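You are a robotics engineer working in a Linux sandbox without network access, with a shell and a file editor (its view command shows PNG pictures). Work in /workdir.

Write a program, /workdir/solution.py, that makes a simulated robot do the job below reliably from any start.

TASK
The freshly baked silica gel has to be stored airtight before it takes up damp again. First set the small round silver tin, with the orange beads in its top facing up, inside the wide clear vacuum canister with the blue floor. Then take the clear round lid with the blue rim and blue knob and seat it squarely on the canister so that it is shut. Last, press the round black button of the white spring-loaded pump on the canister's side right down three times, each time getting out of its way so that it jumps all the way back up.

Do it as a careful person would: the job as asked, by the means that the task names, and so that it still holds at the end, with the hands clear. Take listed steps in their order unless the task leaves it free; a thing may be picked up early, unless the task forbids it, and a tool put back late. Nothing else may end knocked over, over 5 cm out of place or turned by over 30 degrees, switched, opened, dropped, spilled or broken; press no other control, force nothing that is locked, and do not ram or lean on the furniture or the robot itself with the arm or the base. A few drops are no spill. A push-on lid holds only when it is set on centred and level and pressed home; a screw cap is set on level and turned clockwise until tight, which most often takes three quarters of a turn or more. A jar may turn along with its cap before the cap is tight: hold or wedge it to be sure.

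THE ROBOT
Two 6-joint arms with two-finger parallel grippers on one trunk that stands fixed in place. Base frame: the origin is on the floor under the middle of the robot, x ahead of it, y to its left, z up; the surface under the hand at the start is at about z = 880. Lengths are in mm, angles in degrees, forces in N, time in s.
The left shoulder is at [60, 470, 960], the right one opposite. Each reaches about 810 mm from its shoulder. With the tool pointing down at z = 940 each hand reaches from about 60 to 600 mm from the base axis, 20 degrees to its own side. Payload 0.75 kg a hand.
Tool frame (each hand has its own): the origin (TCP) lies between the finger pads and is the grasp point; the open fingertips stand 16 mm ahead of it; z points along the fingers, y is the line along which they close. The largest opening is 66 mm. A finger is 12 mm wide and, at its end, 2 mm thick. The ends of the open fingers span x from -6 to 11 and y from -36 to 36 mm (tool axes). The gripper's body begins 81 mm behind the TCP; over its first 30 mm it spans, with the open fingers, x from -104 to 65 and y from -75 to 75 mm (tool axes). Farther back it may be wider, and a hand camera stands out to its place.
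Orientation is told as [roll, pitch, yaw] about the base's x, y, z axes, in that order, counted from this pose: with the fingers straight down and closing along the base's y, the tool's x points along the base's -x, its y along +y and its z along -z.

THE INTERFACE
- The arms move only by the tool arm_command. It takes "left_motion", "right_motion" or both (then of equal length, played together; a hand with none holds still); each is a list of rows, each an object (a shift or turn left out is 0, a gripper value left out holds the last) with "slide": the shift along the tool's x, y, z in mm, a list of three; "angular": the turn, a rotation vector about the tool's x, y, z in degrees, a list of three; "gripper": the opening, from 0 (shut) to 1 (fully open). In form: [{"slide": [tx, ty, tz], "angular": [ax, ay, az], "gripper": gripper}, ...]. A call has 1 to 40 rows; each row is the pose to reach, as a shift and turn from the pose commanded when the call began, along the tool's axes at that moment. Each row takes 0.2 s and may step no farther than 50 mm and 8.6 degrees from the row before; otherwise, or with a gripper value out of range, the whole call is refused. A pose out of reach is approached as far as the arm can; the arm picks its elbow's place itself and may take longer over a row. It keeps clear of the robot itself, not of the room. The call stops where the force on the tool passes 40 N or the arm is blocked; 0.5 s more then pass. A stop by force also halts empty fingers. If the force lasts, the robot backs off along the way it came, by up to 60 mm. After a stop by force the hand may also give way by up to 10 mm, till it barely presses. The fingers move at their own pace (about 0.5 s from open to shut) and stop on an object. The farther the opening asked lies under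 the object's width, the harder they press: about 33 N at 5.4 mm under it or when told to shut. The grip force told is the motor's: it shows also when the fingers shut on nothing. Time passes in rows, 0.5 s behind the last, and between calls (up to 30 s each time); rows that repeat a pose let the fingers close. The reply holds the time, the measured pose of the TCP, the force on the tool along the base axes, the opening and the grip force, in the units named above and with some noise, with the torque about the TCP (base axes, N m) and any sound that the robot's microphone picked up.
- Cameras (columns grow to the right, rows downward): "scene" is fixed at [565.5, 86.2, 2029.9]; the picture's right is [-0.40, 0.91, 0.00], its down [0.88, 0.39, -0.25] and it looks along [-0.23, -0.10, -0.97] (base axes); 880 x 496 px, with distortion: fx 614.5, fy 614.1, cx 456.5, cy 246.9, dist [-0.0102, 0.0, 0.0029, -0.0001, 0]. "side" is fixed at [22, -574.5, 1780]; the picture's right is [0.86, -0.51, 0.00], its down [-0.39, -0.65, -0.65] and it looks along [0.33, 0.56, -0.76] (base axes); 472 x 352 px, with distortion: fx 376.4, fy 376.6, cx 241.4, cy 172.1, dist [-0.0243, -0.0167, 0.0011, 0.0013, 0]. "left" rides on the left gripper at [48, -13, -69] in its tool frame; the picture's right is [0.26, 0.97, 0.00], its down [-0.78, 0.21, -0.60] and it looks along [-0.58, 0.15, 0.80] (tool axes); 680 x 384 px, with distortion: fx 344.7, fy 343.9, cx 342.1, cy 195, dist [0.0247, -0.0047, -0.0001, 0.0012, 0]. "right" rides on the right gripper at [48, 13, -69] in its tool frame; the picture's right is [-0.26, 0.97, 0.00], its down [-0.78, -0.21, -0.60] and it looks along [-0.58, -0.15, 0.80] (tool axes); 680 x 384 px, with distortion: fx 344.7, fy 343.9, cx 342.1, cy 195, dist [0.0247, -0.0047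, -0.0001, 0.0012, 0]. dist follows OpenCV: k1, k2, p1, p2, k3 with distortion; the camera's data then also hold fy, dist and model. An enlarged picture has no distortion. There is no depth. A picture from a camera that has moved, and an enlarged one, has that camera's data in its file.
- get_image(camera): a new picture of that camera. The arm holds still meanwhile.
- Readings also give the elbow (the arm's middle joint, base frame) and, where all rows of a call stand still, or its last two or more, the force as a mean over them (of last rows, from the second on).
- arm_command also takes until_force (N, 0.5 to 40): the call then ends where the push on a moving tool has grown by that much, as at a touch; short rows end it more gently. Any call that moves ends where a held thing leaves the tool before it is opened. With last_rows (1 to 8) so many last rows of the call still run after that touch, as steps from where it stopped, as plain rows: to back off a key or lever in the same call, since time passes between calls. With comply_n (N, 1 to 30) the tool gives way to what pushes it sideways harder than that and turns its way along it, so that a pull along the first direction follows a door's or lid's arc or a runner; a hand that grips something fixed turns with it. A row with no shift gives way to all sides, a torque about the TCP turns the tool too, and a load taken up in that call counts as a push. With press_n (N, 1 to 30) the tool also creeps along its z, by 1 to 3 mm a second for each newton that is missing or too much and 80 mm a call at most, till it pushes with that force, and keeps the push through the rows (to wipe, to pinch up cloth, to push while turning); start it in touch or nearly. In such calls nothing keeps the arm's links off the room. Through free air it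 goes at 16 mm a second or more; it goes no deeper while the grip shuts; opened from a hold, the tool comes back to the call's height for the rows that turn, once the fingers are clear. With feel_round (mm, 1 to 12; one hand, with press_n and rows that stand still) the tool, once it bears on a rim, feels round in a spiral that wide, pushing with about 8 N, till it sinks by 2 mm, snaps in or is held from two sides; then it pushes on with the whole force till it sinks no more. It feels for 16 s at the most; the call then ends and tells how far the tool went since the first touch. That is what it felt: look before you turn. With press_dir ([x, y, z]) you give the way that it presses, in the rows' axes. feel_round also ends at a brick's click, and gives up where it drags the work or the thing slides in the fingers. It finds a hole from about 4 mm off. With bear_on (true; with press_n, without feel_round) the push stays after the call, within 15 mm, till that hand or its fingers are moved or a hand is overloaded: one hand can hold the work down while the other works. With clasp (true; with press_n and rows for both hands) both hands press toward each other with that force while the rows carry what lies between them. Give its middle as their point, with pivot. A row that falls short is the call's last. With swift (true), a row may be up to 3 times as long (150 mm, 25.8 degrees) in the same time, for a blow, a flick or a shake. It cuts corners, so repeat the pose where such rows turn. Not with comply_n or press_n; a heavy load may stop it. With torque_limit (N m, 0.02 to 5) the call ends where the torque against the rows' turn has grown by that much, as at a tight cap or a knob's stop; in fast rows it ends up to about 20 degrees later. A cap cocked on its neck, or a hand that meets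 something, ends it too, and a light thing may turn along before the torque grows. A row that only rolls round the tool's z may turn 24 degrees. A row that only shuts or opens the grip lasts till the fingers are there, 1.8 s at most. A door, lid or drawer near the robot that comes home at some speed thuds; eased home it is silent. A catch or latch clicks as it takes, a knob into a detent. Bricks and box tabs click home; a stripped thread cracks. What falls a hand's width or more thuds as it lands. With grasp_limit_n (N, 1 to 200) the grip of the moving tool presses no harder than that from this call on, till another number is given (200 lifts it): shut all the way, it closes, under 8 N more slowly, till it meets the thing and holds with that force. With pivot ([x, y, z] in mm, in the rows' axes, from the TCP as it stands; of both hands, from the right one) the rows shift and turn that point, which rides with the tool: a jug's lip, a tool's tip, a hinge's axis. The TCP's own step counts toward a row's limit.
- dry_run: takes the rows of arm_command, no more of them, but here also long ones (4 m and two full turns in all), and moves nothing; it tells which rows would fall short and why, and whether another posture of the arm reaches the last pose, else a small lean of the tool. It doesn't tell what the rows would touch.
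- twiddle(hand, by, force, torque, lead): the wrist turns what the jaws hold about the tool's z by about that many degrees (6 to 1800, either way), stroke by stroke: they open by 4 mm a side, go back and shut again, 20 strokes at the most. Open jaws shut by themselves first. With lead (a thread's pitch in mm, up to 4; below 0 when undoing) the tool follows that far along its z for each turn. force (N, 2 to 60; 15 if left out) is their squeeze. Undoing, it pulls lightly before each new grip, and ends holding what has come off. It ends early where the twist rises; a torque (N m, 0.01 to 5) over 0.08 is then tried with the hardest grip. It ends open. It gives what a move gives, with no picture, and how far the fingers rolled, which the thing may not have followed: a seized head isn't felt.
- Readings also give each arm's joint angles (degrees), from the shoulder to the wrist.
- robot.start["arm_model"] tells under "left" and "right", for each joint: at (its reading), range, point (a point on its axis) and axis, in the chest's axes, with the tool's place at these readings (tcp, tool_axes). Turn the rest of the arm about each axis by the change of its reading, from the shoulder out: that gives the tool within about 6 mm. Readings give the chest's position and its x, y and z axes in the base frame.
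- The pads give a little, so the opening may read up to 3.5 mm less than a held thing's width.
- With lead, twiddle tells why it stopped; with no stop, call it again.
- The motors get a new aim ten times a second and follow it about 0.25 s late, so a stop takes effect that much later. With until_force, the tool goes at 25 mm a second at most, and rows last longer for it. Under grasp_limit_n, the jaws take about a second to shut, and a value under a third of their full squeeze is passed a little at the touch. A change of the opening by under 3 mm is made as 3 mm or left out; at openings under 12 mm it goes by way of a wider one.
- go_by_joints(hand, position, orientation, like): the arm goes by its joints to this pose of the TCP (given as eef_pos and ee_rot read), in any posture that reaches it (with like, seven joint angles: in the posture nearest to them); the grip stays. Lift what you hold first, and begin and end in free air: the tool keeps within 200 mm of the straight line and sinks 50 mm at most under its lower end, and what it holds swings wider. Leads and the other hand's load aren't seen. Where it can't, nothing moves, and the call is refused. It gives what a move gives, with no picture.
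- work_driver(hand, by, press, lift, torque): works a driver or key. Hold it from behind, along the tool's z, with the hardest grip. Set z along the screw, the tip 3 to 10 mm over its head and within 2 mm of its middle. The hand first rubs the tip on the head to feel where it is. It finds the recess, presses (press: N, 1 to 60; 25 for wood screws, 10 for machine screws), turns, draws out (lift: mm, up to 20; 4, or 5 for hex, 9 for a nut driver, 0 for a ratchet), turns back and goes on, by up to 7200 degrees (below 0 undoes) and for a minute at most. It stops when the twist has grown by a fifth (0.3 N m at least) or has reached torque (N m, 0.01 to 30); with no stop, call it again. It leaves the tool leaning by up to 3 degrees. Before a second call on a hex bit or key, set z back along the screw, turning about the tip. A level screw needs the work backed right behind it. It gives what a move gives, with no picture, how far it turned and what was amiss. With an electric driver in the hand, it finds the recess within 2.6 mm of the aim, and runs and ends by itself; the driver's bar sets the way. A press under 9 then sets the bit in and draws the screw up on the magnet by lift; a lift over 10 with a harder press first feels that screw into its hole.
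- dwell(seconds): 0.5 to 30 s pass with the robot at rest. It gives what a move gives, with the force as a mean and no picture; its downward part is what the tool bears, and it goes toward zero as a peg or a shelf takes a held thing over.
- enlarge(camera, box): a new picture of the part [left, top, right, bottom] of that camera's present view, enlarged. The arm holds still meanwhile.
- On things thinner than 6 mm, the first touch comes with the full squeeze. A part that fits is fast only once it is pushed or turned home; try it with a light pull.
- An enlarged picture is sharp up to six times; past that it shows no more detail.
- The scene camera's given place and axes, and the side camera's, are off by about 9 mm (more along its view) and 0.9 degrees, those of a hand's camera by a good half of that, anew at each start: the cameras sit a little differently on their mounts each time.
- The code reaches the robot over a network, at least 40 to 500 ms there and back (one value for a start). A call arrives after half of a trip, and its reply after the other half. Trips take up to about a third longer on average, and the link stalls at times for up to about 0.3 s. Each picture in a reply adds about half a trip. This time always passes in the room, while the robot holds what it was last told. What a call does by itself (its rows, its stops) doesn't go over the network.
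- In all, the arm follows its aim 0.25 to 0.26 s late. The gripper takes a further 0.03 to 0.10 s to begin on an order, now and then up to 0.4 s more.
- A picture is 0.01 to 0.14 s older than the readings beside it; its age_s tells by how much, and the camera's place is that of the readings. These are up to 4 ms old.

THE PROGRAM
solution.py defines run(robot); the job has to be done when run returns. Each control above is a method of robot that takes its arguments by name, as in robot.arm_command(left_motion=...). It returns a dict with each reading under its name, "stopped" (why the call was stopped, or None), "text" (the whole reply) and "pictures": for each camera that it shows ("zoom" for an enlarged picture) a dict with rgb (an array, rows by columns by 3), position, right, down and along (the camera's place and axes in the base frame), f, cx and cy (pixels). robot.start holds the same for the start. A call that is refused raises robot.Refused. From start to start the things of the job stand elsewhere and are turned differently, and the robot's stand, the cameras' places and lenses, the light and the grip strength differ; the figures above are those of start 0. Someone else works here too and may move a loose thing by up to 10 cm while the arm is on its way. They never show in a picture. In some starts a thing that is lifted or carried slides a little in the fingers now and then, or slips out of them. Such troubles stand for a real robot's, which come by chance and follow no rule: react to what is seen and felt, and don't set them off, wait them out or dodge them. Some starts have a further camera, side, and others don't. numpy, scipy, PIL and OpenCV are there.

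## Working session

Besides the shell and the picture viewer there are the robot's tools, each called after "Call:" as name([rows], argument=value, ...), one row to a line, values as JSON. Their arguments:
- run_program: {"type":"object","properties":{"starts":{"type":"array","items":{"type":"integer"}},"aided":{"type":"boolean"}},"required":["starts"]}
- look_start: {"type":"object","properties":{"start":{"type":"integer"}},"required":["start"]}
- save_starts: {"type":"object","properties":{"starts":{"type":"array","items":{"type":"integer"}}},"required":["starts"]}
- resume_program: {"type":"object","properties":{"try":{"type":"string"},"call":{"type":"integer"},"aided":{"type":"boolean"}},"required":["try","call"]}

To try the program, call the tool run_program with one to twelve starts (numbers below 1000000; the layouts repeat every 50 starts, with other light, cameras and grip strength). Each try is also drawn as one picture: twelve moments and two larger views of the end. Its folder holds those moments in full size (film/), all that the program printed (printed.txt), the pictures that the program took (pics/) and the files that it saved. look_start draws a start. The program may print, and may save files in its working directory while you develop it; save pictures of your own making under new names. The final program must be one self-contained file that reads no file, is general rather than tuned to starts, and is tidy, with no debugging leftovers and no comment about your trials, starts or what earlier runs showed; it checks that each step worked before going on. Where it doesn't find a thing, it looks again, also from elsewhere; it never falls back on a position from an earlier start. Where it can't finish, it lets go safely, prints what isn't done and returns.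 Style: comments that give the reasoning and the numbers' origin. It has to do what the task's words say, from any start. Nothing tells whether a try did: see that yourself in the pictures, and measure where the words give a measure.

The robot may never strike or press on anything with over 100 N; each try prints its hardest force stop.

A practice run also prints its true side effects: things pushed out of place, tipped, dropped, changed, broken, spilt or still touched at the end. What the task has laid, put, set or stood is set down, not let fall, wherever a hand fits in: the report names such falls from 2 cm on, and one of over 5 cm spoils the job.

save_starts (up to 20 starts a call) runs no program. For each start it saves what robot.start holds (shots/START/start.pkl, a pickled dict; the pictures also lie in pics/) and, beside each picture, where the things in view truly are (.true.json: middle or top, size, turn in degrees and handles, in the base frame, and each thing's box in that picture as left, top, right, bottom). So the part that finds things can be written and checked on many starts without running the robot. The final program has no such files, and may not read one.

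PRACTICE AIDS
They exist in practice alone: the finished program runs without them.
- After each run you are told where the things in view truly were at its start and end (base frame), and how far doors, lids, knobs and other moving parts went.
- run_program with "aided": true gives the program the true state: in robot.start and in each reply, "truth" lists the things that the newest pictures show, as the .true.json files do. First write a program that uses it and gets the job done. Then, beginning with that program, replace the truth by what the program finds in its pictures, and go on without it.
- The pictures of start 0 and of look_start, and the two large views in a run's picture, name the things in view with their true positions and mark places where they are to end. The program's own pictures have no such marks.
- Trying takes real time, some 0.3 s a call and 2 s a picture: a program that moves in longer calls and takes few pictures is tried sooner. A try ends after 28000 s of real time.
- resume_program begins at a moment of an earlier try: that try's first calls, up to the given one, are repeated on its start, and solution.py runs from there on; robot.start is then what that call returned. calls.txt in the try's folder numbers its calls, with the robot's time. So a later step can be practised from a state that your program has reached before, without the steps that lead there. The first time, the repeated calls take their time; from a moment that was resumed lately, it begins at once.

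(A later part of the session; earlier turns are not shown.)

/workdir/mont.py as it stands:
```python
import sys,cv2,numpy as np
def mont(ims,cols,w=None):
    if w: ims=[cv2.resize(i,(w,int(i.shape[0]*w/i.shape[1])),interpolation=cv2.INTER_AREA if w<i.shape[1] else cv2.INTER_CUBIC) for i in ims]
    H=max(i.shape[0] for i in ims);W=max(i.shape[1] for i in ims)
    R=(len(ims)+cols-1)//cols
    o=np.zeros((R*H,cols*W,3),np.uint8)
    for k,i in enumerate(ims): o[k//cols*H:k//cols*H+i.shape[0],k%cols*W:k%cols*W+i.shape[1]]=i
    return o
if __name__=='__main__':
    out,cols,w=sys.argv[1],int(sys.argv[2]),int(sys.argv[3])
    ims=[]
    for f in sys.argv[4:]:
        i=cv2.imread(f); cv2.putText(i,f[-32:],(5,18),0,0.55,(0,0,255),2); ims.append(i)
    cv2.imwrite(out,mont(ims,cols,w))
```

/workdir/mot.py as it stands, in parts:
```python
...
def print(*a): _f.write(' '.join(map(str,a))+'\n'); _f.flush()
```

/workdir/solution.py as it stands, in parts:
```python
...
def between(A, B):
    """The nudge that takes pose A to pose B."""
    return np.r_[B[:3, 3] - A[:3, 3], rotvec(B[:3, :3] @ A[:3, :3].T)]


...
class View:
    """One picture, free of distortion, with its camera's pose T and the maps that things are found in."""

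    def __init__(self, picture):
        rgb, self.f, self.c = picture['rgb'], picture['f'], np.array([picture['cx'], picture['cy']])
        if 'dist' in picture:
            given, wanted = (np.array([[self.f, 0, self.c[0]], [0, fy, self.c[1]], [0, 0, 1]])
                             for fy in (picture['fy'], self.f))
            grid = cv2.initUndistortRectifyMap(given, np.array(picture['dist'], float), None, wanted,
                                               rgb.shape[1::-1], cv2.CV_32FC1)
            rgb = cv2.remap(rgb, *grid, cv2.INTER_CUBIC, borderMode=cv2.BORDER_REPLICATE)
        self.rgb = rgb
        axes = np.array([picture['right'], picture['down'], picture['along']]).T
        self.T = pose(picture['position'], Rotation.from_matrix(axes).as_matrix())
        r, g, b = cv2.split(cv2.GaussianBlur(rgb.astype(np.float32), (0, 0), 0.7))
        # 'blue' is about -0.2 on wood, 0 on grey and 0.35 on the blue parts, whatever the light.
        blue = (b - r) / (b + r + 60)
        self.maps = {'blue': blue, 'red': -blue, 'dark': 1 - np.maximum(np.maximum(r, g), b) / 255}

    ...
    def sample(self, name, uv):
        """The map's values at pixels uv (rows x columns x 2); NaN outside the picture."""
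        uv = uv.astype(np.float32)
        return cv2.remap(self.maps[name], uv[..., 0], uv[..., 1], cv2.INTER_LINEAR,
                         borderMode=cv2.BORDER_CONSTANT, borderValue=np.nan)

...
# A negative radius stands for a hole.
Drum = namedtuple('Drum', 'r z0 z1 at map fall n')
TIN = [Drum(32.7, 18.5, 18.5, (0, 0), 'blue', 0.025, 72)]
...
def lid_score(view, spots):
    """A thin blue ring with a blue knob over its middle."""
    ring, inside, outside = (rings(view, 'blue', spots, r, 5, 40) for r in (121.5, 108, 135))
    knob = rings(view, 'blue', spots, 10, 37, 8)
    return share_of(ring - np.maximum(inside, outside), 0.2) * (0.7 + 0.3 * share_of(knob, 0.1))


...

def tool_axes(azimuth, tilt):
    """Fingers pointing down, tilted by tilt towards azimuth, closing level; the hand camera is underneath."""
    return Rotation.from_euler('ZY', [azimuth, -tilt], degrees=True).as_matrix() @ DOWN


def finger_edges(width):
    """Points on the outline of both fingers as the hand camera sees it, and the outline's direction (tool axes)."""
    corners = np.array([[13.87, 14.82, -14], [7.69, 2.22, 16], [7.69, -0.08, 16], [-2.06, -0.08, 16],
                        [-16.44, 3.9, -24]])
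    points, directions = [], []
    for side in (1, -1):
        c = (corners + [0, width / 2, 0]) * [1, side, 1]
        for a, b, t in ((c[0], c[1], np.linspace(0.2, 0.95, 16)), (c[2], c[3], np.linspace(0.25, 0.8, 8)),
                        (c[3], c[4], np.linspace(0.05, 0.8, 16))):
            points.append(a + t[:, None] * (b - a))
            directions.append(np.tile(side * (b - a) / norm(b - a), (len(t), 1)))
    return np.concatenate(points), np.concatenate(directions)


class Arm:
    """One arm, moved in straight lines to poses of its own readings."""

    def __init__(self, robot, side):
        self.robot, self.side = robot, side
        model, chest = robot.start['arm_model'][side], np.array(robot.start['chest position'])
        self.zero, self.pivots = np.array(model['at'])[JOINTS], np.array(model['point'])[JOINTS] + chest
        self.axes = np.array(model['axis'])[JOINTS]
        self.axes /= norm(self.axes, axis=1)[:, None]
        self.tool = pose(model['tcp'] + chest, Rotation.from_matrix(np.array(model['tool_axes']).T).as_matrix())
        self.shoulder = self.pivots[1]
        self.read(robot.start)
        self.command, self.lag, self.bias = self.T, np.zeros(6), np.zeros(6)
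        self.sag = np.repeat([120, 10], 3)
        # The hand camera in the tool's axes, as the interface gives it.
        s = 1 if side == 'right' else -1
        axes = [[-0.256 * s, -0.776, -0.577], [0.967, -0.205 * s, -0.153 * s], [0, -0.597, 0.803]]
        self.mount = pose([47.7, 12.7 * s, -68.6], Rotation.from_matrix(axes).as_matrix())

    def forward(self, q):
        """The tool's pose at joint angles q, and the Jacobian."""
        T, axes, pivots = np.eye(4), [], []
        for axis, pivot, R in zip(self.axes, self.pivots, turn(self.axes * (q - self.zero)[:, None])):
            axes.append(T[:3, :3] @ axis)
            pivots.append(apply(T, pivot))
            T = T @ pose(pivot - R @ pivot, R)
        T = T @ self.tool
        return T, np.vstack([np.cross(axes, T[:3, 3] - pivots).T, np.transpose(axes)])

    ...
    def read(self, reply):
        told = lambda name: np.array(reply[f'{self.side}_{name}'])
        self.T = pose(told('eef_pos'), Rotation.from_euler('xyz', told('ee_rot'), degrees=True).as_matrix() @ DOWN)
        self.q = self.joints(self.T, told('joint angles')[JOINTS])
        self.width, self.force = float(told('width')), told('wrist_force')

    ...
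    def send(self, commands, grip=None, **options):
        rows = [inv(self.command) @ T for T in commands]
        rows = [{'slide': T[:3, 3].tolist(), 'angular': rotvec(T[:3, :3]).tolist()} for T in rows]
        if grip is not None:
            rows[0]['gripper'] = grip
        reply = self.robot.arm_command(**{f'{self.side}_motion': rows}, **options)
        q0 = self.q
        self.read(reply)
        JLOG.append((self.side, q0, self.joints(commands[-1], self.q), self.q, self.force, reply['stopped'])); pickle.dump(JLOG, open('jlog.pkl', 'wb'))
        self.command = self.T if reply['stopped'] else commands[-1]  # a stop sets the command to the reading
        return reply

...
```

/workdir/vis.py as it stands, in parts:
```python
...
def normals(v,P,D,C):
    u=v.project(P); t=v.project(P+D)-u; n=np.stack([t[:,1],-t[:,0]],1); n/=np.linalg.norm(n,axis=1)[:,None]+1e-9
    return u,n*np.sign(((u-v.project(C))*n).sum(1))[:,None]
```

```bash
cd /workdir && cut -c1-200 runs/014_start0/log.txt | sed "s/'centre': //; s/, 'yaw.*//"; python3 mont.py v/a.png 4 450 runs/014_start*/fit_*.jpg
```

```text
[546. -86. 880.] 0.89202404 [491.  64. 880.]
right to [ 377.6 -149.9 1117. ] err [ 1.   0.3 -7.5] [-0.98  0.29 -0.04] bias [-1.  -0.3  7.5  1.  -0.3  0. ] F [-11.6 -13.5  -9.2] w 66.0 None 
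right mount [ 0.3 -2.4 -9.   0.3 -0.3  0.3] 0.86
button [ 437.7  -90.8 1025.5] [0.48 0.66 0.  ] [1.] {[440.0, -91.0, 1014.0], 'now': -0.0}
right to [ 418.5 -110.1 1082.1] err [ 2.5  2.3 -1.5] [-0.03  0.54 -0.05] bias [-3.5 -2.6  9.   1.  -0.8  0.1] F [0.1 1.1 6.8] w 66.0 None 
button [ 439.5  -91.6 1026.9] [0.55 0.84 0.  ] [0.97] {[440.0, -91.0, 1014.0], 'now': -0.0}
right to [ 437.9  -93.2 1063.5] err [-0.  -1.1  0.4] [-0.39 -0.25 -0.13] bias [-3.5 -1.5  8.6  1.4 -0.6  0.2] F [-12.6 -14.2  -7. ] w 66.0 None 
button [ 440.1  -91.8 1026.7] [0.49 1.01 0.  ] [1.] {[440.0, -91.0, 1014.0], 'now': -0.0}
right grip 0 0.0 25.9 [ 439.3  -92.7 1064.9] [-6.3 -6.5 -2.7] None
right to [ 438.5  -93.4 1053.3] err [-1.6  1.5 -3.2] [0.26 0.26 0.25] bias [-1.9 -3.  11.8  1.1 -0.8 -0. ] F [3.8 5.  7.7] w 0.0 None 
button [ 440.4  -91.9 1026.9] [0.4 1.3 0. ] [0.72] {[440.0, -91.0, 1014.0], 'now': -0.0}
right to [ 438.5  -93.4 1028.3] err [-1.5  0.6  3.3] [ 0.4  -0.02  0.01] bias [-0.4 -3.6  8.5  0.7 -0.8 -0. ] F [ 8.3  9.8 15.1] w 0.0 None 
depth [ 1.5 -0.6 11.7] {[440.0, -91.0, 1000.0], 'now': 14.0} None
right to [ 438.5  -93.4 1013.3] err [-1.5  0.3  5.9] [ 0.7  -0.44  0.07] bias [ 1.1 -3.8  2.6  0.  -0.4 -0.1] F [ 5.6  8.6 16.9] w 0.0 None 
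depth [ 1.5 -0.3 24.1] {[440.0, -91.0, 988.0], 'now': 26.3} {'top': [489.0, 60.0, 886.0]
right to [438.5 -93.4 998.3] err [ 0.1  0.7 13.5] [ 0.9 -1.1 -0. ] bias [  1.   -4.5 -10.9  -0.8   0.7  -0.1] F [-1.4  1.8 20.4] w 0.0 None 
depth [-0.1 -0.7 31.5] {[441.0, -90.0, 980.0], 'now': 33.8} {'top': [490.0, 60.0, 886.0]
right to [438.5 -93.4 993.3] err [1.  0.9 6.9] [ 0.72 -0.84  0.24] bias [  0.   -5.4 -17.8  -1.5   1.6  -0.3] F [-0.9  3.  26.8] w 0.0 None 
depth [-1.  -0.9 43.1] {[442.0, -90.0, 969.0], 'now': 45.0} None
right to [438.5 -93.4 993.3] err [0.9 0.8 6.9] [ 0.58 -0.83  0.1 ] bias [ -0.9  -6.2 -24.7  -2.1   2.4  -0.4] F [-13.3 -11.2  16.5] w 0.0 None 
depth [-0.9 -0.8 43.1] {[442.0, -90.0, 969.0], 'now': 45.0} None
right to [438.5 -93.4 991.3] err [1.1 0.8 8.8] [ 0.71 -0.71 -0.12] bias [ -2.   -7.  -33.5  -2.8   3.1  -0.3] F [-11.3  -8.1  25.8] w 0.0 None 
depth [-1.1 -0.8 43.2] {[442.0, -90.0, 969.0], 'now': 45.0} None
right to [438.5 -93.4 989.3] err [ 2.3  1.9 23.3] [ 2.1 -2.  -0.2] bias [ -2.   -7.  -33.5  -2.8   3.1  -0.3] F [-5.8 -5.4  6. ] w 1.0 stopped in row 2 (right hand): the force on the tool passed its l
depth [-2.3 -1.9 30.7] {[443.0, -89.0, 982.0], 'now': 32.0} {'top': [491.0, 61.0, 886.0]
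right to [ 438.5  -93.4 1063.3] err [-2.1 -1.6 -6.7] [-0.57  0.7   0.02] bias [ 0.2 -1.4 18.5  1.7 -1.5 -0.1] F [-14.2 -15.1  -9.2] w 0.0 None 
{[443.0, -89.0, 1014.0], 'now': -0.0}
right to [ 438.5  -93.4 1053.3] err [0.7 0.2 1.9] [-0.19 -0.19  0.06] bias [-0.5 -1.5 16.6  1.9 -1.3 -0.1] F [15.8 15.5  6.4] w 0.0 None 
button [ 443.4  -90.8 1026.7] [0.4 1.4 0. ] [0.78] {[443.0, -89.0, 1014.0], 'now': -0.0}
right to [ 438.5  -93.4 1028.3] err [-0.3 -0.3 10.7] [ 1.3 -0.7  0.1] bias [-0.2 -1.2  5.9  0.6 -0.7 -0.2] F [ 9.7 11.5 13.3] w 0.0 None 
depth [0.3 0.3 4.3] {[443.0, -89.0, 1008.0], 'now': 6.6} None
right to [ 438.5  -93.4 1013.3] err [-0.4 -0.1  6.3] [ 0.58 -0.83 -0.1 ] bias [ 0.2 -1.1 -0.4  0.   0.2 -0.1] F [ 1.3  1.  16.6] w 0.0 None 
depth [ 0.4  0.1 23.7] {[443.0, -89.0, 988.0], 'now': 26.0} {'top': [491.0, 61.0, 886.0]
right to [438.5 -93.4 998.3] err [ 0.1 -0.2  6.2] [ 0.74 -0.1  -0.1 ] bias [ 0.1 -0.9 -6.6 -0.7  0.3 -0. ] F [-0.6  1.1 21.3] w 0.0 None 
depth [-0.1  0.2 38.8] {[443.0, -89.0, 973.0], 'now': 40.9} None
right to [438.5 -93.4 993.3] err [0.2 0.3 6.8] [ 0.11 -0.74 -0.03] bias [ -0.1  -1.2 -13.4  -0.8   1.    0. ] F [ 3.5  4.1 31.4] w 0.0 None 
depth [-0.2 -0.3 43.2] {[443.0, -89.0, 969.0], 'now': 45.0} None
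right to [438.5 -93.4 993.3] err [1.  0.2 6.8] [ 0.96 -0.45  0.06] bias [ -1.1  -1.3 -20.2  -1.8   1.5  -0. ] F [ 1.5  4.1 35.7] w 0.0 None 
depth [-1.  -0.2 43.2] {[443.0, -89.0, 969.0], 'now': 45.0} None
right to [438.5 -93.4 991.3] err [ 0.4  0.3 20.5] [ 1.8 -1.9  0.1] bias [ -1.1  -1.3 -20.2  -1.8   1.5  -0. ] F [-3.7 -3.4  9.5] w 0.0 stopped in row 2 (right hand): the force on the tool passed its l
depth [-0.4 -0.3 31.5] {[444.0, -89.0, 981.0], 'now': 33.1} {'top': [492.0, 62.0, 886.0]
right to [ 438.5  -93.4 1063.3] err [-0.3 -2.6  2.7] [0.74 0.03 0.04] bias [-0.2  1.1 13.9  1.2 -1.4 -0.2] F [-14.6 -13.3  -8.9] w 0.0 None 
{[444.0, -89.0, 1014.0], 'now': -0.0}
right to [ 438.5  -93.4 1053.3] err [ 0.5  0.5 -1.6] [ 0.14 -0.14  0.08] bias [-0.7  0.6 15.5  1.  -1.2 -0.2] F [2.5 1.8 7.6] w 0.0 None 
button [ 444.5  -90.3 1026.9] [0.4 1.2 0. ] [0.69] {[444.0, -89.0, 1014.0], 'now': -0.0}
right to [ 438.5  -93.4 1028.3] err [0.7 0.7 5.1] [ 0.22 -0.35 -0.36] bias [-1.4 -0.1 10.4  0.8 -0.9  0.1] F [ 4.5  2.6 13.2] w 0.0 None 
depth [-0.7 -0.7  9.9] {[444.0, -89.0, 1002.0], 'now': 12.7} None
right to [ 438.5  -93.4 1013.3] err [0.8 0.4 4.2] [ 0.5  -0.49  0.08] bias [-2.2 -0.5  6.2  0.3 -0.4  0. ] F [ 8.7 10.3 17.1] w 0.0 None 
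depth [-0.8 -0.4 25.8] {[444.0, -89.0, 986.0], 'now': 28.0} None
right to [438.5 -93.4 998.3] err [ 0.7  0.2 10. ] [ 0.78 -0.77  0.08] bias [-2.9 -0.6 -3.8 -0.5  0.4 -0. ] F [ 7.4  4.2 20.6] w 0.0 None 
depth [-0.7 -0.2 35. ] {[444.0, -89.0, 977.0], 'now': 37.6} {'top': [492.0, 62.0, 886.0]
right to [438.5 -93.4 993.3] err [0.7 0.4 7.2] [ 0.65 -0.77  0.04] bias [ -3.6  -1.  -11.   -1.1   1.1  -0.1] F [ 2.8  0.3 20.8] w 0.0 None 
depth [-0.7 -0.4 42.8] {[444.0, -89.0, 970.0], 'now': 44.8} None
right to [438.5 -93.4 993.3] err [0.7 0.3 6.8] [ 0.58 -0.83 -0.  ] bias [ -4.3  -1.3 -17.8  -1.7   2.   -0.1] F [ 1.  -0.5 25.2] w 0.0 None 
depth [-0.7 -0.3 43.2] {[444.0, -89.0, 969.0], 'now': 45.0} None
right to [438.5 -93.4 991.3] err [0.9 0.3 8.8] [ 0.9  -0.51 -0.09] bias [ -5.2  -1.6 -26.6  -2.6   2.5   0. ] F [-3.2 -4.1 29.1] w 0.0 None 
depth [-0.9 -0.3 43.2] {[444.0, -89.0, 969.0], 'now': 45.0} None
right to [438.5 -93.4 989.3] err [ 0.7  0.1 22.8] [ 1.7 -2.  -0.1] bias [ -5.2  -1.6 -26.6  -2.6   2.5   0. ] F [-3.9 -3.2  9.7] w 0.0 stopped in row 2 (right hand): the force on the tool passed its l
depth [-0.7 -0.1 31.2] {[444.0, -88.0, 981.0], 'now': 33.0} {'top': [492.0, 62.0, 886.0]
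right to [ 438.5  -93.4 1063.3] err [ 1.2  1.4 -1.5] [-0.2  -0.06 -0.1 ] bias [-1.9 -0.8 17.   1.2 -1.2 -0.1] F [-14.5 -14.6  -9.5] w 0.0 None 
{[444.0, -88.0, 1014.0], 'now': -0.0}
right grip 66 66.0 0.0 [ 439.8  -91.8 1061.8] [3.  2.4 2.2] None
right to [ 420. -330. 1060.] err [ 1.  -2.3  9. ] [ 0.82  0.04 -0.26] bias [-2.9  1.5  8.   0.4 -1.2  0.1] F [13.8  5.7  3.7] w 66.0 None 
```

View /workdir/v/a.png

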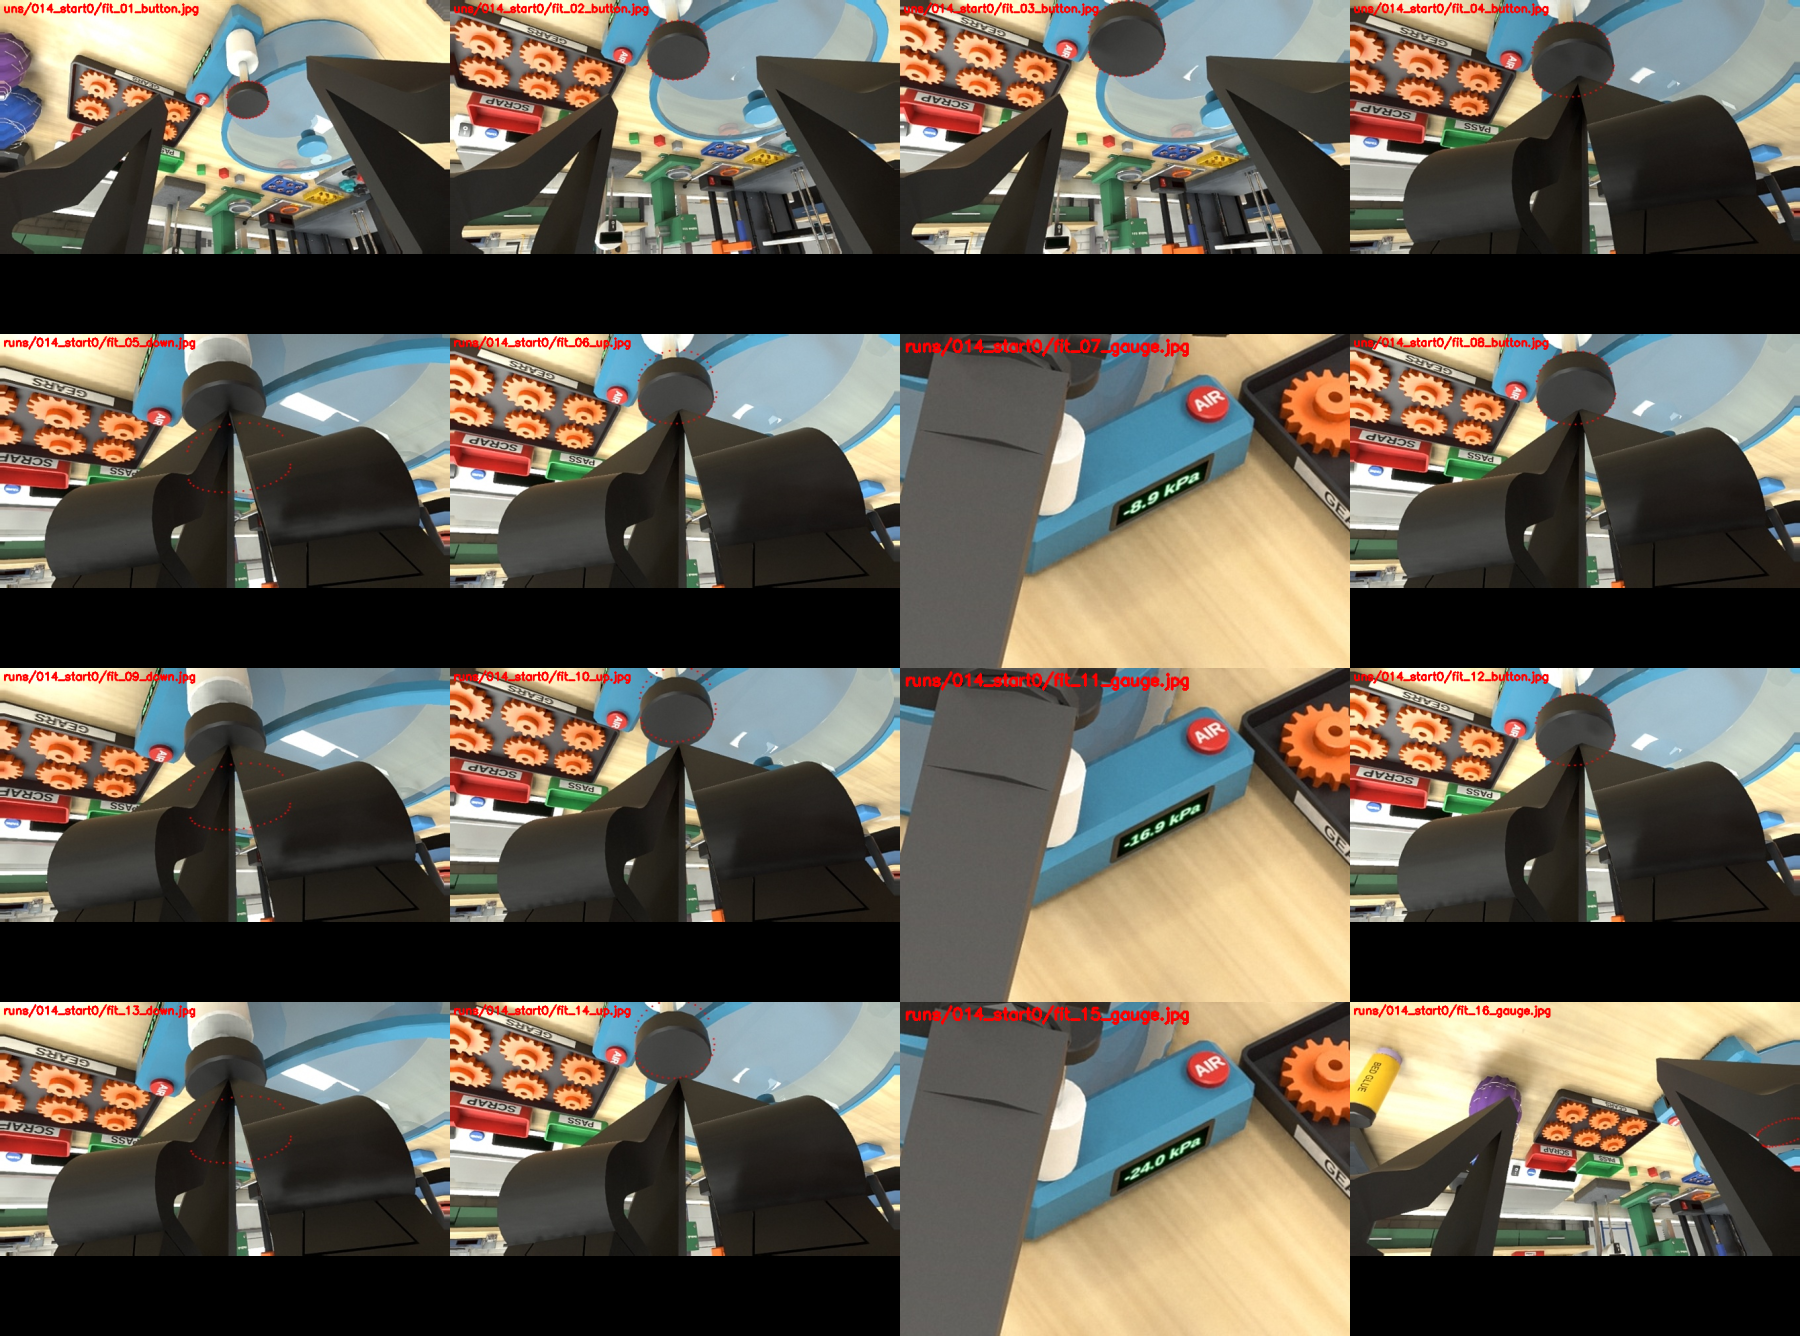

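```bash
cd /workdir && cat > src/a.py <<'EOF'
"""Put the silica gel tin into the vacuum canister, seat the lid and work the pump three times.

The scene camera finds the things, but only to 3 cm, and the arms' readings are off by up to 1 cm. So every grasp
and the pump are homed in on with the hand's own camera, and the lid is centred by measuring it and the canister in
one picture, where the camera's error cancels. The right hand takes the tin and the pump, the left hand the lid.
Lengths are in mm, angles in degrees, poses are 4 x 4 matrices.
"""
from collections import namedtuple
from itertools import product

import cv2
import numpy as np
from scipy.spatial.transform import Rotation

inv, norm = np.linalg.inv, np.linalg.norm
UP = np.array([0.0, 0.0, 1.0])
TABLE = 880.0


class Trouble(Exception):
    """Something is not as expected; the step is begun again with a fresh look."""


# ---------------------------------------------------------------------------------------------------- poses

def turn(degrees):
    return Rotation.from_rotvec(degrees, degrees=True).as_matrix()


def rotvec(R):
    return Rotation.from_matrix(R).as_rotvec(degrees=True)


def pose(p, R=np.eye(3)):
    T = np.eye(4)
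    T[:3, :3], T[:3, 3] = R, p
    return T


def apply(T, points):
    return np.asarray(points, float) @ T[:3, :3].T + T[:3, 3]


def shifted(T, by):
    return pose(T[:3, 3] + by, T[:3, :3])


def nudge(T, by):
    """T shifted by by[:3] and turned about its own origin by by[3:], in base axes."""
    return pose(T[:3, 3] + by[:3], turn(by[3:]) @ T[:3, :3])


def between(A, B):
    """The nudge that takes pose A to pose B."""
    return np.r_[B[:3, 3] - A[:3, 3], rotvec(B[:3, :3] @ A[:3, :3].T)]


def lean(T):
    """How far a thing is from level."""
    return np.degrees(np.arccos(np.clip(T[2, 2], -1, 1)))


def heading(azimuth):
    return turn(azimuth * UP)[:, 0]


def circle(n):
    a = np.arange(n) * 2 * np.pi / n
    return np.stack([np.cos(a), np.sin(a), 0 * a], axis=1)


# ---------------------------------------------------------------------------------------------------- the things

# A drum is an upright cylinder on a thing: radius, bottom, top and axis in the thing's frame (origin under its
# middle), the picture map that falls at its outline, by how much at least, and how many points are taken round it.
# The sizes are the things' own, measured in enlarged pictures from several sides.
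Drum = namedtuple('Drum', 'r z0 z1 at map fall n')
FLOOR, RIM, STROKE = 6, 85, 45  # the canister's floor and rim over its foot, and the pump's travel
TIN_TOP = Drum(32.7, 18.5, 18.5, (0, 0), 'blue', 0.025, 72)  # its side mirrors the bench and shows no edge
RING = Drum(126, 0, 6.8, (0, 0), 'blue', 0.04, 120)
KNOB = Drum(19.2, 26.6, 37, (0, 0), 'blue', 0.04, 36)
WALL = Drum(125.4, 0, RIM, (0, 0), 'veil', 0.012, 120)
BUTTON = Drum(18.7, 136.7, 147, (-50, -150), 'dark', 0.06, 36)
VALVE = Drum(11, 42, 46, (55, -150), 'red', 0.1, 24)
TIN, LID, PUMP, CANISTER = [TIN_TOP], [RING, KNOB], [BUTTON, VALVE], [WALL, BUTTON, VALVE]
BUTTON_ALONE = [BUTTON._replace(at=(0, 0), z0=BUTTON.z0 - BUTTON.z1, z1=0)]  # origin in the middle of its top


# ---------------------------------------------------------------------------------------------------- seeing

class View:
    """One picture, free of distortion, with its camera's pose T and the maps that things are found in."""

    def __init__(self, picture):
        rgb, self.f, self.c = picture['rgb'], picture['f'], np.array([picture['cx'], picture['cy']])
        if 'dist' in picture:
            given, wanted = (np.array([[self.f, 0, self.c[0]], [0, fy, self.c[1]], [0, 0, 1]])
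                             for fy in (picture['fy'], self.f))
            grid = cv2.initUndistortRectifyMap(given, np.array(picture['dist'], float), None, wanted,
                                               rgb.shape[1::-1], cv2.CV_32FC1)
            rgb = cv2.remap(rgb, *grid, cv2.INTER_CUBIC, borderMode=cv2.BORDER_REPLICATE)
        self.rgb = rgb  # DEBUG
        self.size = np.array(rgb.shape[1::-1])
        axes = np.array([picture['right'], picture['down'], picture['along']]).T
        self.T = pose(picture['position'], Rotation.from_matrix(axes).as_matrix())
        r, g, b = cv2.split(cv2.GaussianBlur(rgb.astype(np.float32), (0, 0), 0.7))
        # As a ratio, 'blue' hardly depends on the light: -0.2 on wood, 0 on grey, 0.35 on the blue parts.
        blue, dark = (b - r) / (b + r + 60), 1 - np.maximum(np.maximum(r, g), b) / 255
        self.maps = {'blue': blue, 'red': -blue, 'dark': dark, 'veil': blue,
                     'robot': np.float32((dark > 0.75) & (blue < 0.1))}

    def project(self, points):
        q = apply(inv(self.T), points)
        return self.c + self.f * q[..., :2] / np.maximum(q[..., 2:], 1)

    def pixels_per_mm(self, point):
        return self.f / norm(point - self.T[:3, 3])

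    def sample(self, name, uv):
        """The map's values at pixels uv (rows x columns x 2); NaN outside the picture."""
        uv = uv.astype(np.float32)
        return cv2.remap(self.maps[name], uv[..., 0], uv[..., 1], cv2.INTER_LINEAR,
                         borderMode=cv2.BORDER_CONSTANT, borderValue=np.nan)

    def rings(self, name, spots, radius, height, n=24):
        """The map on a level ring over each spot."""
        return self.sample(name, self.project(spots[:, None] + radius * circle(n) + height * UP))

    def edge(self, name, uv, out, reach):
        """Where the map falls most steeply within reach pixels of uv along out, and by how much."""
        t = np.arange(-reach - 1.5, reach + 1.6, 0.5)
        values = self.sample(name, uv[:, None] + t[:, None] * out[:, None])
        fall = np.nan_to_num(values[:, :-4] - values[:, 4:], nan=-9)
        k, i = fall[:, 1:-1].argmax(1) + 1, np.arange(len(uv))
        a, b, c = fall[i, k - 1], fall[i, k], fall[i, k + 1]
        peak = (b >= a) & (b >= c) & (np.minimum(a, c) > -9)
        offset = t[k + 2] + peak * 0.25 * (a - c) / np.minimum(a - 2 * b + c, -1e-6)  # top of the parabola
        return uv + offset[:, None] * out, np.where(peak, b, 0)


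def outline(view, T, drum):
    """The drum's silhouette in the view: its points in the thing's frame, their pixels and outward normals."""
    eye, out = apply(inv(T), view.T[:3, 3]), circle(drum.n)
    points = drum.r * out + [*drum.at, 0]
    points[:, 2] = np.where(((eye - points) * out).sum(1) > 0, drum.z0, drum.z1)  # the near side ends at its foot
    uv = view.project(apply(T, points))
    normal = (view.project(apply(T, points + np.cross(UP, out))) - uv)[:, ::-1] * [-1, 1]
    return points, uv, normal / (norm(normal, axis=1)[:, None] + 1e-9)


def refine(misses, x, sigma, scale):
    """Gauss-Newton on misses(x), in pixels, that hardly heeds those beyond scale; sigma ties x to zero."""
    for _ in range(5):
        r = misses(x)
        J = np.stack([(misses(x + d) - r) / 0.01 for d in 0.01 * np.eye(len(x))], axis=1)
        w = 1 / (1 + (r / scale) ** 2) ** 2 / max(scale, 1) ** 2
        x = x - np.linalg.solve(J.T @ (J * w[:, None]) + np.diag(sigma ** -2.0), J.T @ (w * r) + x / sigma ** 2)
    return x


def fit(view, drums, guess, level, height, tilt, yaw=1.0, reach=8.0):
    """Lay a thing's outlines on the edges that lie within reach mm of them. level, height, tilt and yaw tell how
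    unsure the guess is. Gives the pose and, for each drum, the share of its outline that was found."""
    x, sigma = np.zeros(6), np.array([level, level, height, tilt, tilt, yaw], float)
    for share in (1, 0.7, 0.45, 0.25, 0.12, 0.1):
        T, found = nudge(guess, x), []
        pixels = max(2.0, share * reach * view.pixels_per_mm(T[:3, 3]))
        for k, drum in enumerate(drums):
            points, uv, out = outline(view, T, drum)
            hit, fall = view.edge(drum.map, uv, out, pixels)
            good = fall > drum.fall
            if drum.map != 'dark':
                good &= view.sample('robot', np.stack([hit - 3 * out, hit + 3 * out])).max(0) < 0.5
            found.append((np.full(good.sum(), k), points[good], hit[good], out[good]))
        owner, points, hit, out = map(np.concatenate, zip(*found))

        def misses(x):
            return ((view.project(apply(nudge(guess, x), points)) - hit) * out).sum(1)

        x = refine(misses, x, sigma, pixels / 2)
    close = owner[np.abs(misses(x)) < 1.2]
    T, shares = nudge(guess, x), np.bincount(close, minlength=len(drums)) / [drum.n for drum in drums]
    show(view, T, drums, shares)  # DEBUG
    return T, shares


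def share_of(contrast, full):
    """How much of each ring shows a contrast, from 0 to 1; what lies outside the picture counts a little."""
    return np.nan_to_num(np.clip(contrast / full, 0, 1), nan=0.2).mean(1)


def tin_score(view, spots):
    """A bright grey ring with orange in it and another colour round it; gears are black and pulleys plain there."""
    ring = view.rings('blue', spots, 27.5, 19, 16)
    grey = np.clip(1.5 - np.abs(ring) / 0.1, 0, 1) * (view.rings('dark', spots, 27.5, 19, 16) < 0.7)
    beads = sum(view.rings('blue', spots, r, 21, 16) for r in (4, 9, 14)) / 3
    around = view.rings('blue', spots, 39, 19, 16)
    return share_of(grey * (ring - beads), 0.06) * share_of(np.abs(ring - around), 0.06)


def lid_score(view, spots):
    """A thin blue ring with a blue knob over its middle."""
    ring, inside, outside = (view.rings('blue', spots, r, 5, 40) for r in (121.5, 108, 135))
    knob = view.rings('blue', spots, 10, KNOB.z1, 8)
    return share_of(ring - np.maximum(inside, outside), 0.15) * (0.7 + 0.3 * share_of(knob, 0.1))


def valve_score(view, spots):
    """A red dot on blue: it marks the canister with its lid on or off."""
    inside, outside = (view.rings('blue', spots, r, VALVE.z1, 10) for r in (7, 16))
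    return share_of(np.minimum(outside, -inside), 0.15)


def best_spot(view, score, middle, half, step):
    """The place level with middle, within half (x, y) of it, that scores best, and its score."""
    x, y = np.meshgrid(*(np.arange(-h, h + 0.1, step) for h in half))
    spots = np.stack([x.ravel(), y.ravel(), 0 * x.ravel()], axis=1) + middle
    scores = np.concatenate([score(view, part) for part in np.array_split(spots, len(spots) // 20000 + 1)])
    return spots[scores.argmax()], scores.max()


def round_the_valve(view, valve):
    """The canister's pose from the spot under its valve: the turn at which the blue block and the button show."""
    turns = turn(np.arange(-180, 180.0)[:, None] * UP)

    def at(x, y):
        return valve + turns @ [x - VALVE.at[0], y - VALVE.at[1], 0]

    inside, outside = (view.rings('dark', at(*BUTTON.at), r, BUTTON.z1, 16) for r in (13, 25))
    score = (share_of(inside - outside, 0.3) + share_of(view.rings('blue', at(10, -150), 16, 40), 0.15)
             + share_of(view.rings('blue', at(0, 0), 80, FLOOR), 0.1))
    return pose(at(0, 0)[score.argmax()], turns[score.argmax()])


def slide_to_match(view, drums, guess, half):
    """The guess, shifted level by up to half to where its outlines have the most contrast."""
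    shapes = [(drum, *outline(view, guess, drum._replace(n=24))) for drum in drums]
    pixels = 3.5 * view.pixels_per_mm(guess[:3, 3])

    def score(view, spots):
        total = 0
        for drum, points, _, out in shapes:
            uv = view.project(spots[:, None] + points @ guess[:3, :3].T)
            contrast = view.sample(drum.map, uv - pixels * out) - view.sample(drum.map, uv + pixels * out)
            total += share_of(contrast, 5 * drum.fall)
        return total

    return pose(best_spot(view, score, guess[:3, 3], (half, half), 2)[0], guess[:3, :3])
EOF
cat > src/b.py <<'EOF'


# ---------------------------------------------------------------------------------------------------- the arms

DOWN = np.diag([-1.0, 1.0, -1.0])  # the tool's axes at roll = pitch = yaw = 0
JOINTS = [0, 1, 3, 4, 5, 6]  # of the seven that are told, the third never moves
WRIST = np.array([0.0, 0.0, -200.0])  # in the tool's axes, from the arm model
REACH = 597.0  # shoulder to wrist: the links give 606, and a straight elbow can't be steered
OPEN = 66.0
TRAVEL = TABLE + 205  # a TCP this high takes the fingers, and what they hold, over the pump


def tool_axes(azimuth, tilt):
    """Fingers pointing down but for a tilt towards azimuth, and closing level; the hand camera is underneath."""
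    return Rotation.from_euler('ZY', [azimuth, -tilt], degrees=True).as_matrix() @ DOWN


def finger_edges(width):
    """Points on the outline of both fingers as the hand camera sees it, and the outline's direction (tool axes).
    The corners are measured in that camera's pictures at several openings."""
    corners = np.array([[13.87, 14.82, -14], [7.69, 2.22, 16], [7.69, -0.08, 16], [-2.06, -0.08, 16],
                        [-16.44, 3.9, -24]])
    points, directions = [], []
    for side in (1, -1):
        c = (corners + [0, width / 2, 0]) * [1, side, 1]
        for a, b, t in ((c[0], c[1], np.linspace(0.2, 0.95, 16)), (c[2], c[3], np.linspace(0.25, 0.8, 8)),
                        (c[3], c[4], np.linspace(0.05, 0.8, 16))):
            points.append(a + t[:, None] * (b - a))
            directions.append(np.tile(side * (b - a) / norm(b - a), (len(t), 1)))
    return np.concatenate(points), np.concatenate(directions)


def hand_points():
    """Points all over the open hand, in the tool's axes, from boxes (x, y, z ranges) that are mirrored in y."""
    boxes = [((-10, 14), (44, 44), (0, 0)), ((-17, 22), (55, 55), (-20, -20)), ((-26, 31), (63, 63), (-60, -40)),
             ((-22, 22), (0, 78), (-74, -74)), ((-37, 31), (0, 78), (-100, -100)),  # fingers, and their rail
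             ((44, 65), (24, 24), (-90, -69)), ((65, 65), (0, 0), (-90, -69)),  # the camera underneath
             ((-118, -40), (22, 22), (-115, -95)), ((-30, 30), (30, 30), (-170, -130))]  # bracket on top, motor
    half = np.array([p for box in boxes
                     for p in product(*(np.linspace(a, b, int(np.ceil((b - a) / 22)) + 1) for a, b in box))])
    return np.unique(np.concatenate([half, half * [1, -1, 1]]), axis=0)


HAND = hand_points()


def clearance(points, canister):
    """How far points are from the canister's wall, its pump and the blue block under the pump."""
    x, y, z = np.moveaxis(apply(inv(canister), points), -1, 0)

    def beyond(*sides):
        return np.sqrt(sum(np.maximum(side, 0) ** 2 for side in sides))

    wall = beyond(np.abs(np.hypot(x, y) - 122.7) - 2.7, z - RIM)
    pump = beyond(np.hypot(x - BUTTON.at[0], y - BUTTON.at[1]) - 20, z - BUTTON.z1)
    block = beyond(np.abs(x) - 76, np.abs(y + 150) - 24, z - VALVE.z1)
    return np.minimum(np.minimum(wall, pump), block)


class Arm:
    """One arm, moved in straight lines to poses of its own readings."""

    def __init__(self, robot, side):
        self.robot, self.side, sign = robot, side, 1 if side == 'left' else -1
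        model, chest = robot.start['arm_model'][side], np.array(robot.start['chest position'])
        self.zero, self.pivots = np.array(model['at'])[JOINTS], np.array(model['point'])[JOINTS] + chest
        self.axes = np.array(model['axis'])[JOINTS]
        self.axes /= norm(self.axes, axis=1)[:, None]
        self.tool = pose(model['tcp'] + chest, Rotation.from_matrix(np.array(model['tool_axes']).T).as_matrix())
        self.shoulder = self.pivots[1]
        self.rest = pose(self.shoulder + [220, 10 * sign, 200], DOWN)  # out of the scene camera's way
        self.read(robot.start)
        self.command, self.lag, self.sag = self.T, np.zeros(6), np.zeros(6)
        # The hand camera in the tool's axes, as the interface gives it; calibrate corrects it.
        axes = [[0.256 * sign, -0.776, -0.577], [0.967, 0.205 * sign, 0.153 * sign], [0, -0.597, 0.803]]
        self.mount = pose([47.7, -12.7 * sign, -68.6], Rotation.from_matrix(axes).as_matrix())
        self.calibrated, self.holding = False, False

    def forward(self, q):
        """The tool's pose at joint angles q, and the Jacobian."""
        T, axes, pivots = np.eye(4), [], []
        for axis, pivot, R in zip(self.axes, self.pivots, turn(self.axes * (q - self.zero)[:, None])):
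            axes.append(T[:3, :3] @ axis)
            pivots.append(apply(T, pivot))
            T = T @ pose(pivot - R @ pivot, R)
        T = T @ self.tool
        return T, np.vstack([np.cross(axes, T[:3, 3] - pivots).T, np.transpose(axes)])

    def joints(self, goal, q):
        """The joint angles near q that bring the tool to goal; damped, since the wrist may be nearly straight."""
        weight = np.repeat([1, 200], 3)  # a turn counts by what it moves 200 mm away
        for _ in range(20):
            T, J = self.forward(q)
            error, J = weight * between(T, goal) * np.repeat([1, np.pi / 180], 3), weight[:, None] * J
            if norm(error) < 0.02:
                break
            q = q + np.clip(np.degrees(np.linalg.solve(J.T @ J + 9 * np.eye(6), J.T @ error)), -10, 10)
            q[2] = max(q[2], 10)  # the elbow stays bent the way it is
        return q

    def azimuth(self, point):
        return np.degrees(np.arctan2(point[1] - self.shoulder[1], point[0] - self.shoulder[0]))

    def pull_in(self, points, R):
        """The level shift towards the shoulder that brings TCPs at these points, with axes R, within reach."""
        wrist = points + R @ WRIST - self.shoulder
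        level = wrist * [1, 1, 0]
        out = norm(level, axis=-1, keepdims=True)
        return -level / out * np.maximum(out - np.sqrt(REACH ** 2 - wrist[..., 2:] ** 2), 0)

    def reachable(self, T):
        return shifted(T, self.pull_in(T[:3, 3], T[:3, :3]))

    def tilt_to_reach(self, point, least):
        """The least outward tilt with which the TCP gets to point: a tilted hand adds to the arm's length."""
        for tilt in range(least, 63):
            if not self.pull_in(point, tool_axes(self.azimuth(point), tilt)).any():
                return tilt
        raise Trouble(f"the {self.side} hand can't reach {point.round()}")

    def room(self, points, R, canister):
        """How far hand and forearm keep from the canister with the TCP at each point. The forearm is taken as level,
        which is its lowest, and 40 mm in radius."""
        wrist = points + R @ WRIST
        back = (self.shoulder - wrist) * [1, 1, 0]
        back /= norm(back, axis=-1, keepdims=True)
        forearm = wrist[..., None, :] + np.arange(0, 200, 30)[:, None] * back[..., None, :]
        return np.minimum(clearance(points[..., None, :] + HAND @ R.T, canister).min(-1),
                          clearance(forearm, canister).min(-1) - 40)

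    def read(self, reply):
        def told(name):
            return np.array(reply[f'{self.side}_{name}'])

        self.T = pose(told('eef_pos'), Rotation.from_euler('xyz', told('ee_rot'), degrees=True).as_matrix() @ DOWN)
        self.q = self.joints(self.T, told('joint angles')[JOINTS])
        self.width = float(told('width'))

    def slack(self, q):
        """How far friction keeps each joint behind its command; the shoulder's grows with its load, so with reach."""
        wrist = apply(self.forward(q)[0], WRIST)
        return np.array([0.15, 0.45 + 0.0014 * norm((wrist - self.shoulder)[:2]), 0.45, 0.1, 0.2, 0.1])

    def send(self, commands, width=None):
        """Play the commanded poses as rows. Tells whether they ran to their end."""
        rows = [inv(self.command) @ T for T in commands]
        rows = [{'slide': T[:3, 3].tolist(), 'angular': rotvec(T[:3, :3]).tolist()} for T in rows]
        if width is not None:
            rows[0]['gripper'] = width / OPEN
        reply = self.robot.arm_command(**{f'{self.side}_motion': rows})
        self.read(reply)
        note(self, reply, commands[-1])  # DEBUG
        self.command = self.T if reply['stopped'] else commands[-1]  # a stop sets the command to the reading
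        return not reply['stopped']

    def aim(self, goal, step):
        """Send the tool to goal by step mm a row, each joint commanded ahead by its slack in the way it turns."""
        if norm(apply(goal, WRIST) - self.shoulder) > REACH + 6:
            raise Trouble(f"the {self.side} hand can't reach {goal[:3, 3].round()}")
        self.goal = goal  # DEBUG
        start, way = self.T, between(self.T, goal)
        count = int(np.clip(np.ceil(max(norm(way[:3]) / step, norm(way[3:]) / 5)), 1, 26))
        q, commands = self.q, [self.command]
        for k in range(1, count + 1):
            before, q = q, self.joints(nudge(start, way * k / count), q)
            slack = self.slack(q)
            self.lag = np.clip(self.lag + (q - before) * slack / 0.04, -slack, slack)
            last = commands[-1]
            jump = between(last, nudge(self.forward(q + self.lag)[0], self.sag))
            parts = int(max(norm(jump[:3]) / 48, norm(jump[3:]) / 8)) + 1  # a row may take 50 mm and 8.6 degrees
            commands += [nudge(last, jump * (i + 1) / parts) for i in range(parts)]
        return self.send(commands[1:] + commands[-1:])

    def move(self, goal, step=25):
        """Go to goal through free air. What it falls short by is the arm's sag, and is allowed for from then on."""
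        whole = self.aim(goal, step)
        short = between(self.T, goal)
        if self.holding and self.width < 10:
            self.holding = False
            raise Trouble(f'what the {self.side} hand held has slipped out')
        if not whole or norm(short[:3]) > 30:
            raise Trouble(f'the {self.side} hand was stopped on its way')
        self.sag = np.clip(self.sag + short, *np.outer([-1, 1], np.repeat([35, 5], 3)))

    def travel(self, goal, step=35):
        """Go to goal by way of a height that is above everything near the work."""
        def raised(T):
            return self.reachable(shifted(T, max(TRAVEL - T[2, 3], 0) * UP))

        if self.T[2, 3] < TRAVEL - 15:
            self.move(raised(self.T), 20)
        if goal[2, 3] < TRAVEL - 15:
            self.move(raised(goal), step)
        self.move(self.reachable(goal), step)

    def park(self):
        if norm(between(self.T, self.rest)) > 30:
            self.travel(self.rest)

    def grip(self, width):
        self.send([self.command] * 4, width)  # the fingers take 0.5 s and may begin 0.5 s late

    def look(self):
        view = View(picture(self.robot.get_image(camera=self.side))[self.side])
        view.T = self.T @ self.mount
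        return view

    def calibrate(self):
        """The camera may sit 1 cm from where it is said to; the outline of the open fingers shows where."""
        if self.calibrated:
            return
        view, (points, directions) = self.look(), finger_edges(self.width)

        def seen(x, points=points):
            view.T = nudge(self.mount, x)
            return view.project(points)

        x = np.zeros(6)
        out = (seen(x, points + directions) - seen(x))[:, ::-1] * [-1, 1]
        out /= norm(out, axis=1)[:, None]
        shifts = np.mgrid[-15:16:1.5, -12:13:1.5, -15:16:3].reshape(3, -1).T
        uv = seen(x, points - shifts[:, None])
        contrast = view.sample('dark', uv - 4 * out) - view.sample('dark', uv + 4 * out)
        x[:3] = shifts[np.nansum(contrast, axis=1).argmax()]
        for reach in (8, 5, 3, 2):
            hit, fall = view.edge('dark', seen(x), out, reach)

            def misses(x):
                return ((seen(x) - hit) * out).sum(1)[fall > 0.08]

            x = refine(misses, x, np.repeat([10.0, 1.0], 3), reach / 3)
        log(self.side, 'mount', x, np.sum(np.abs(misses(x)) < 1) / len(points))  # DEBUG
        if np.sum(np.abs(misses(x)) < 1) > 0.6 * len(points):
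            self.mount, self.calibrated = nudge(self.mount, x), True
EOF
cat > src/c.py <<'EOF'


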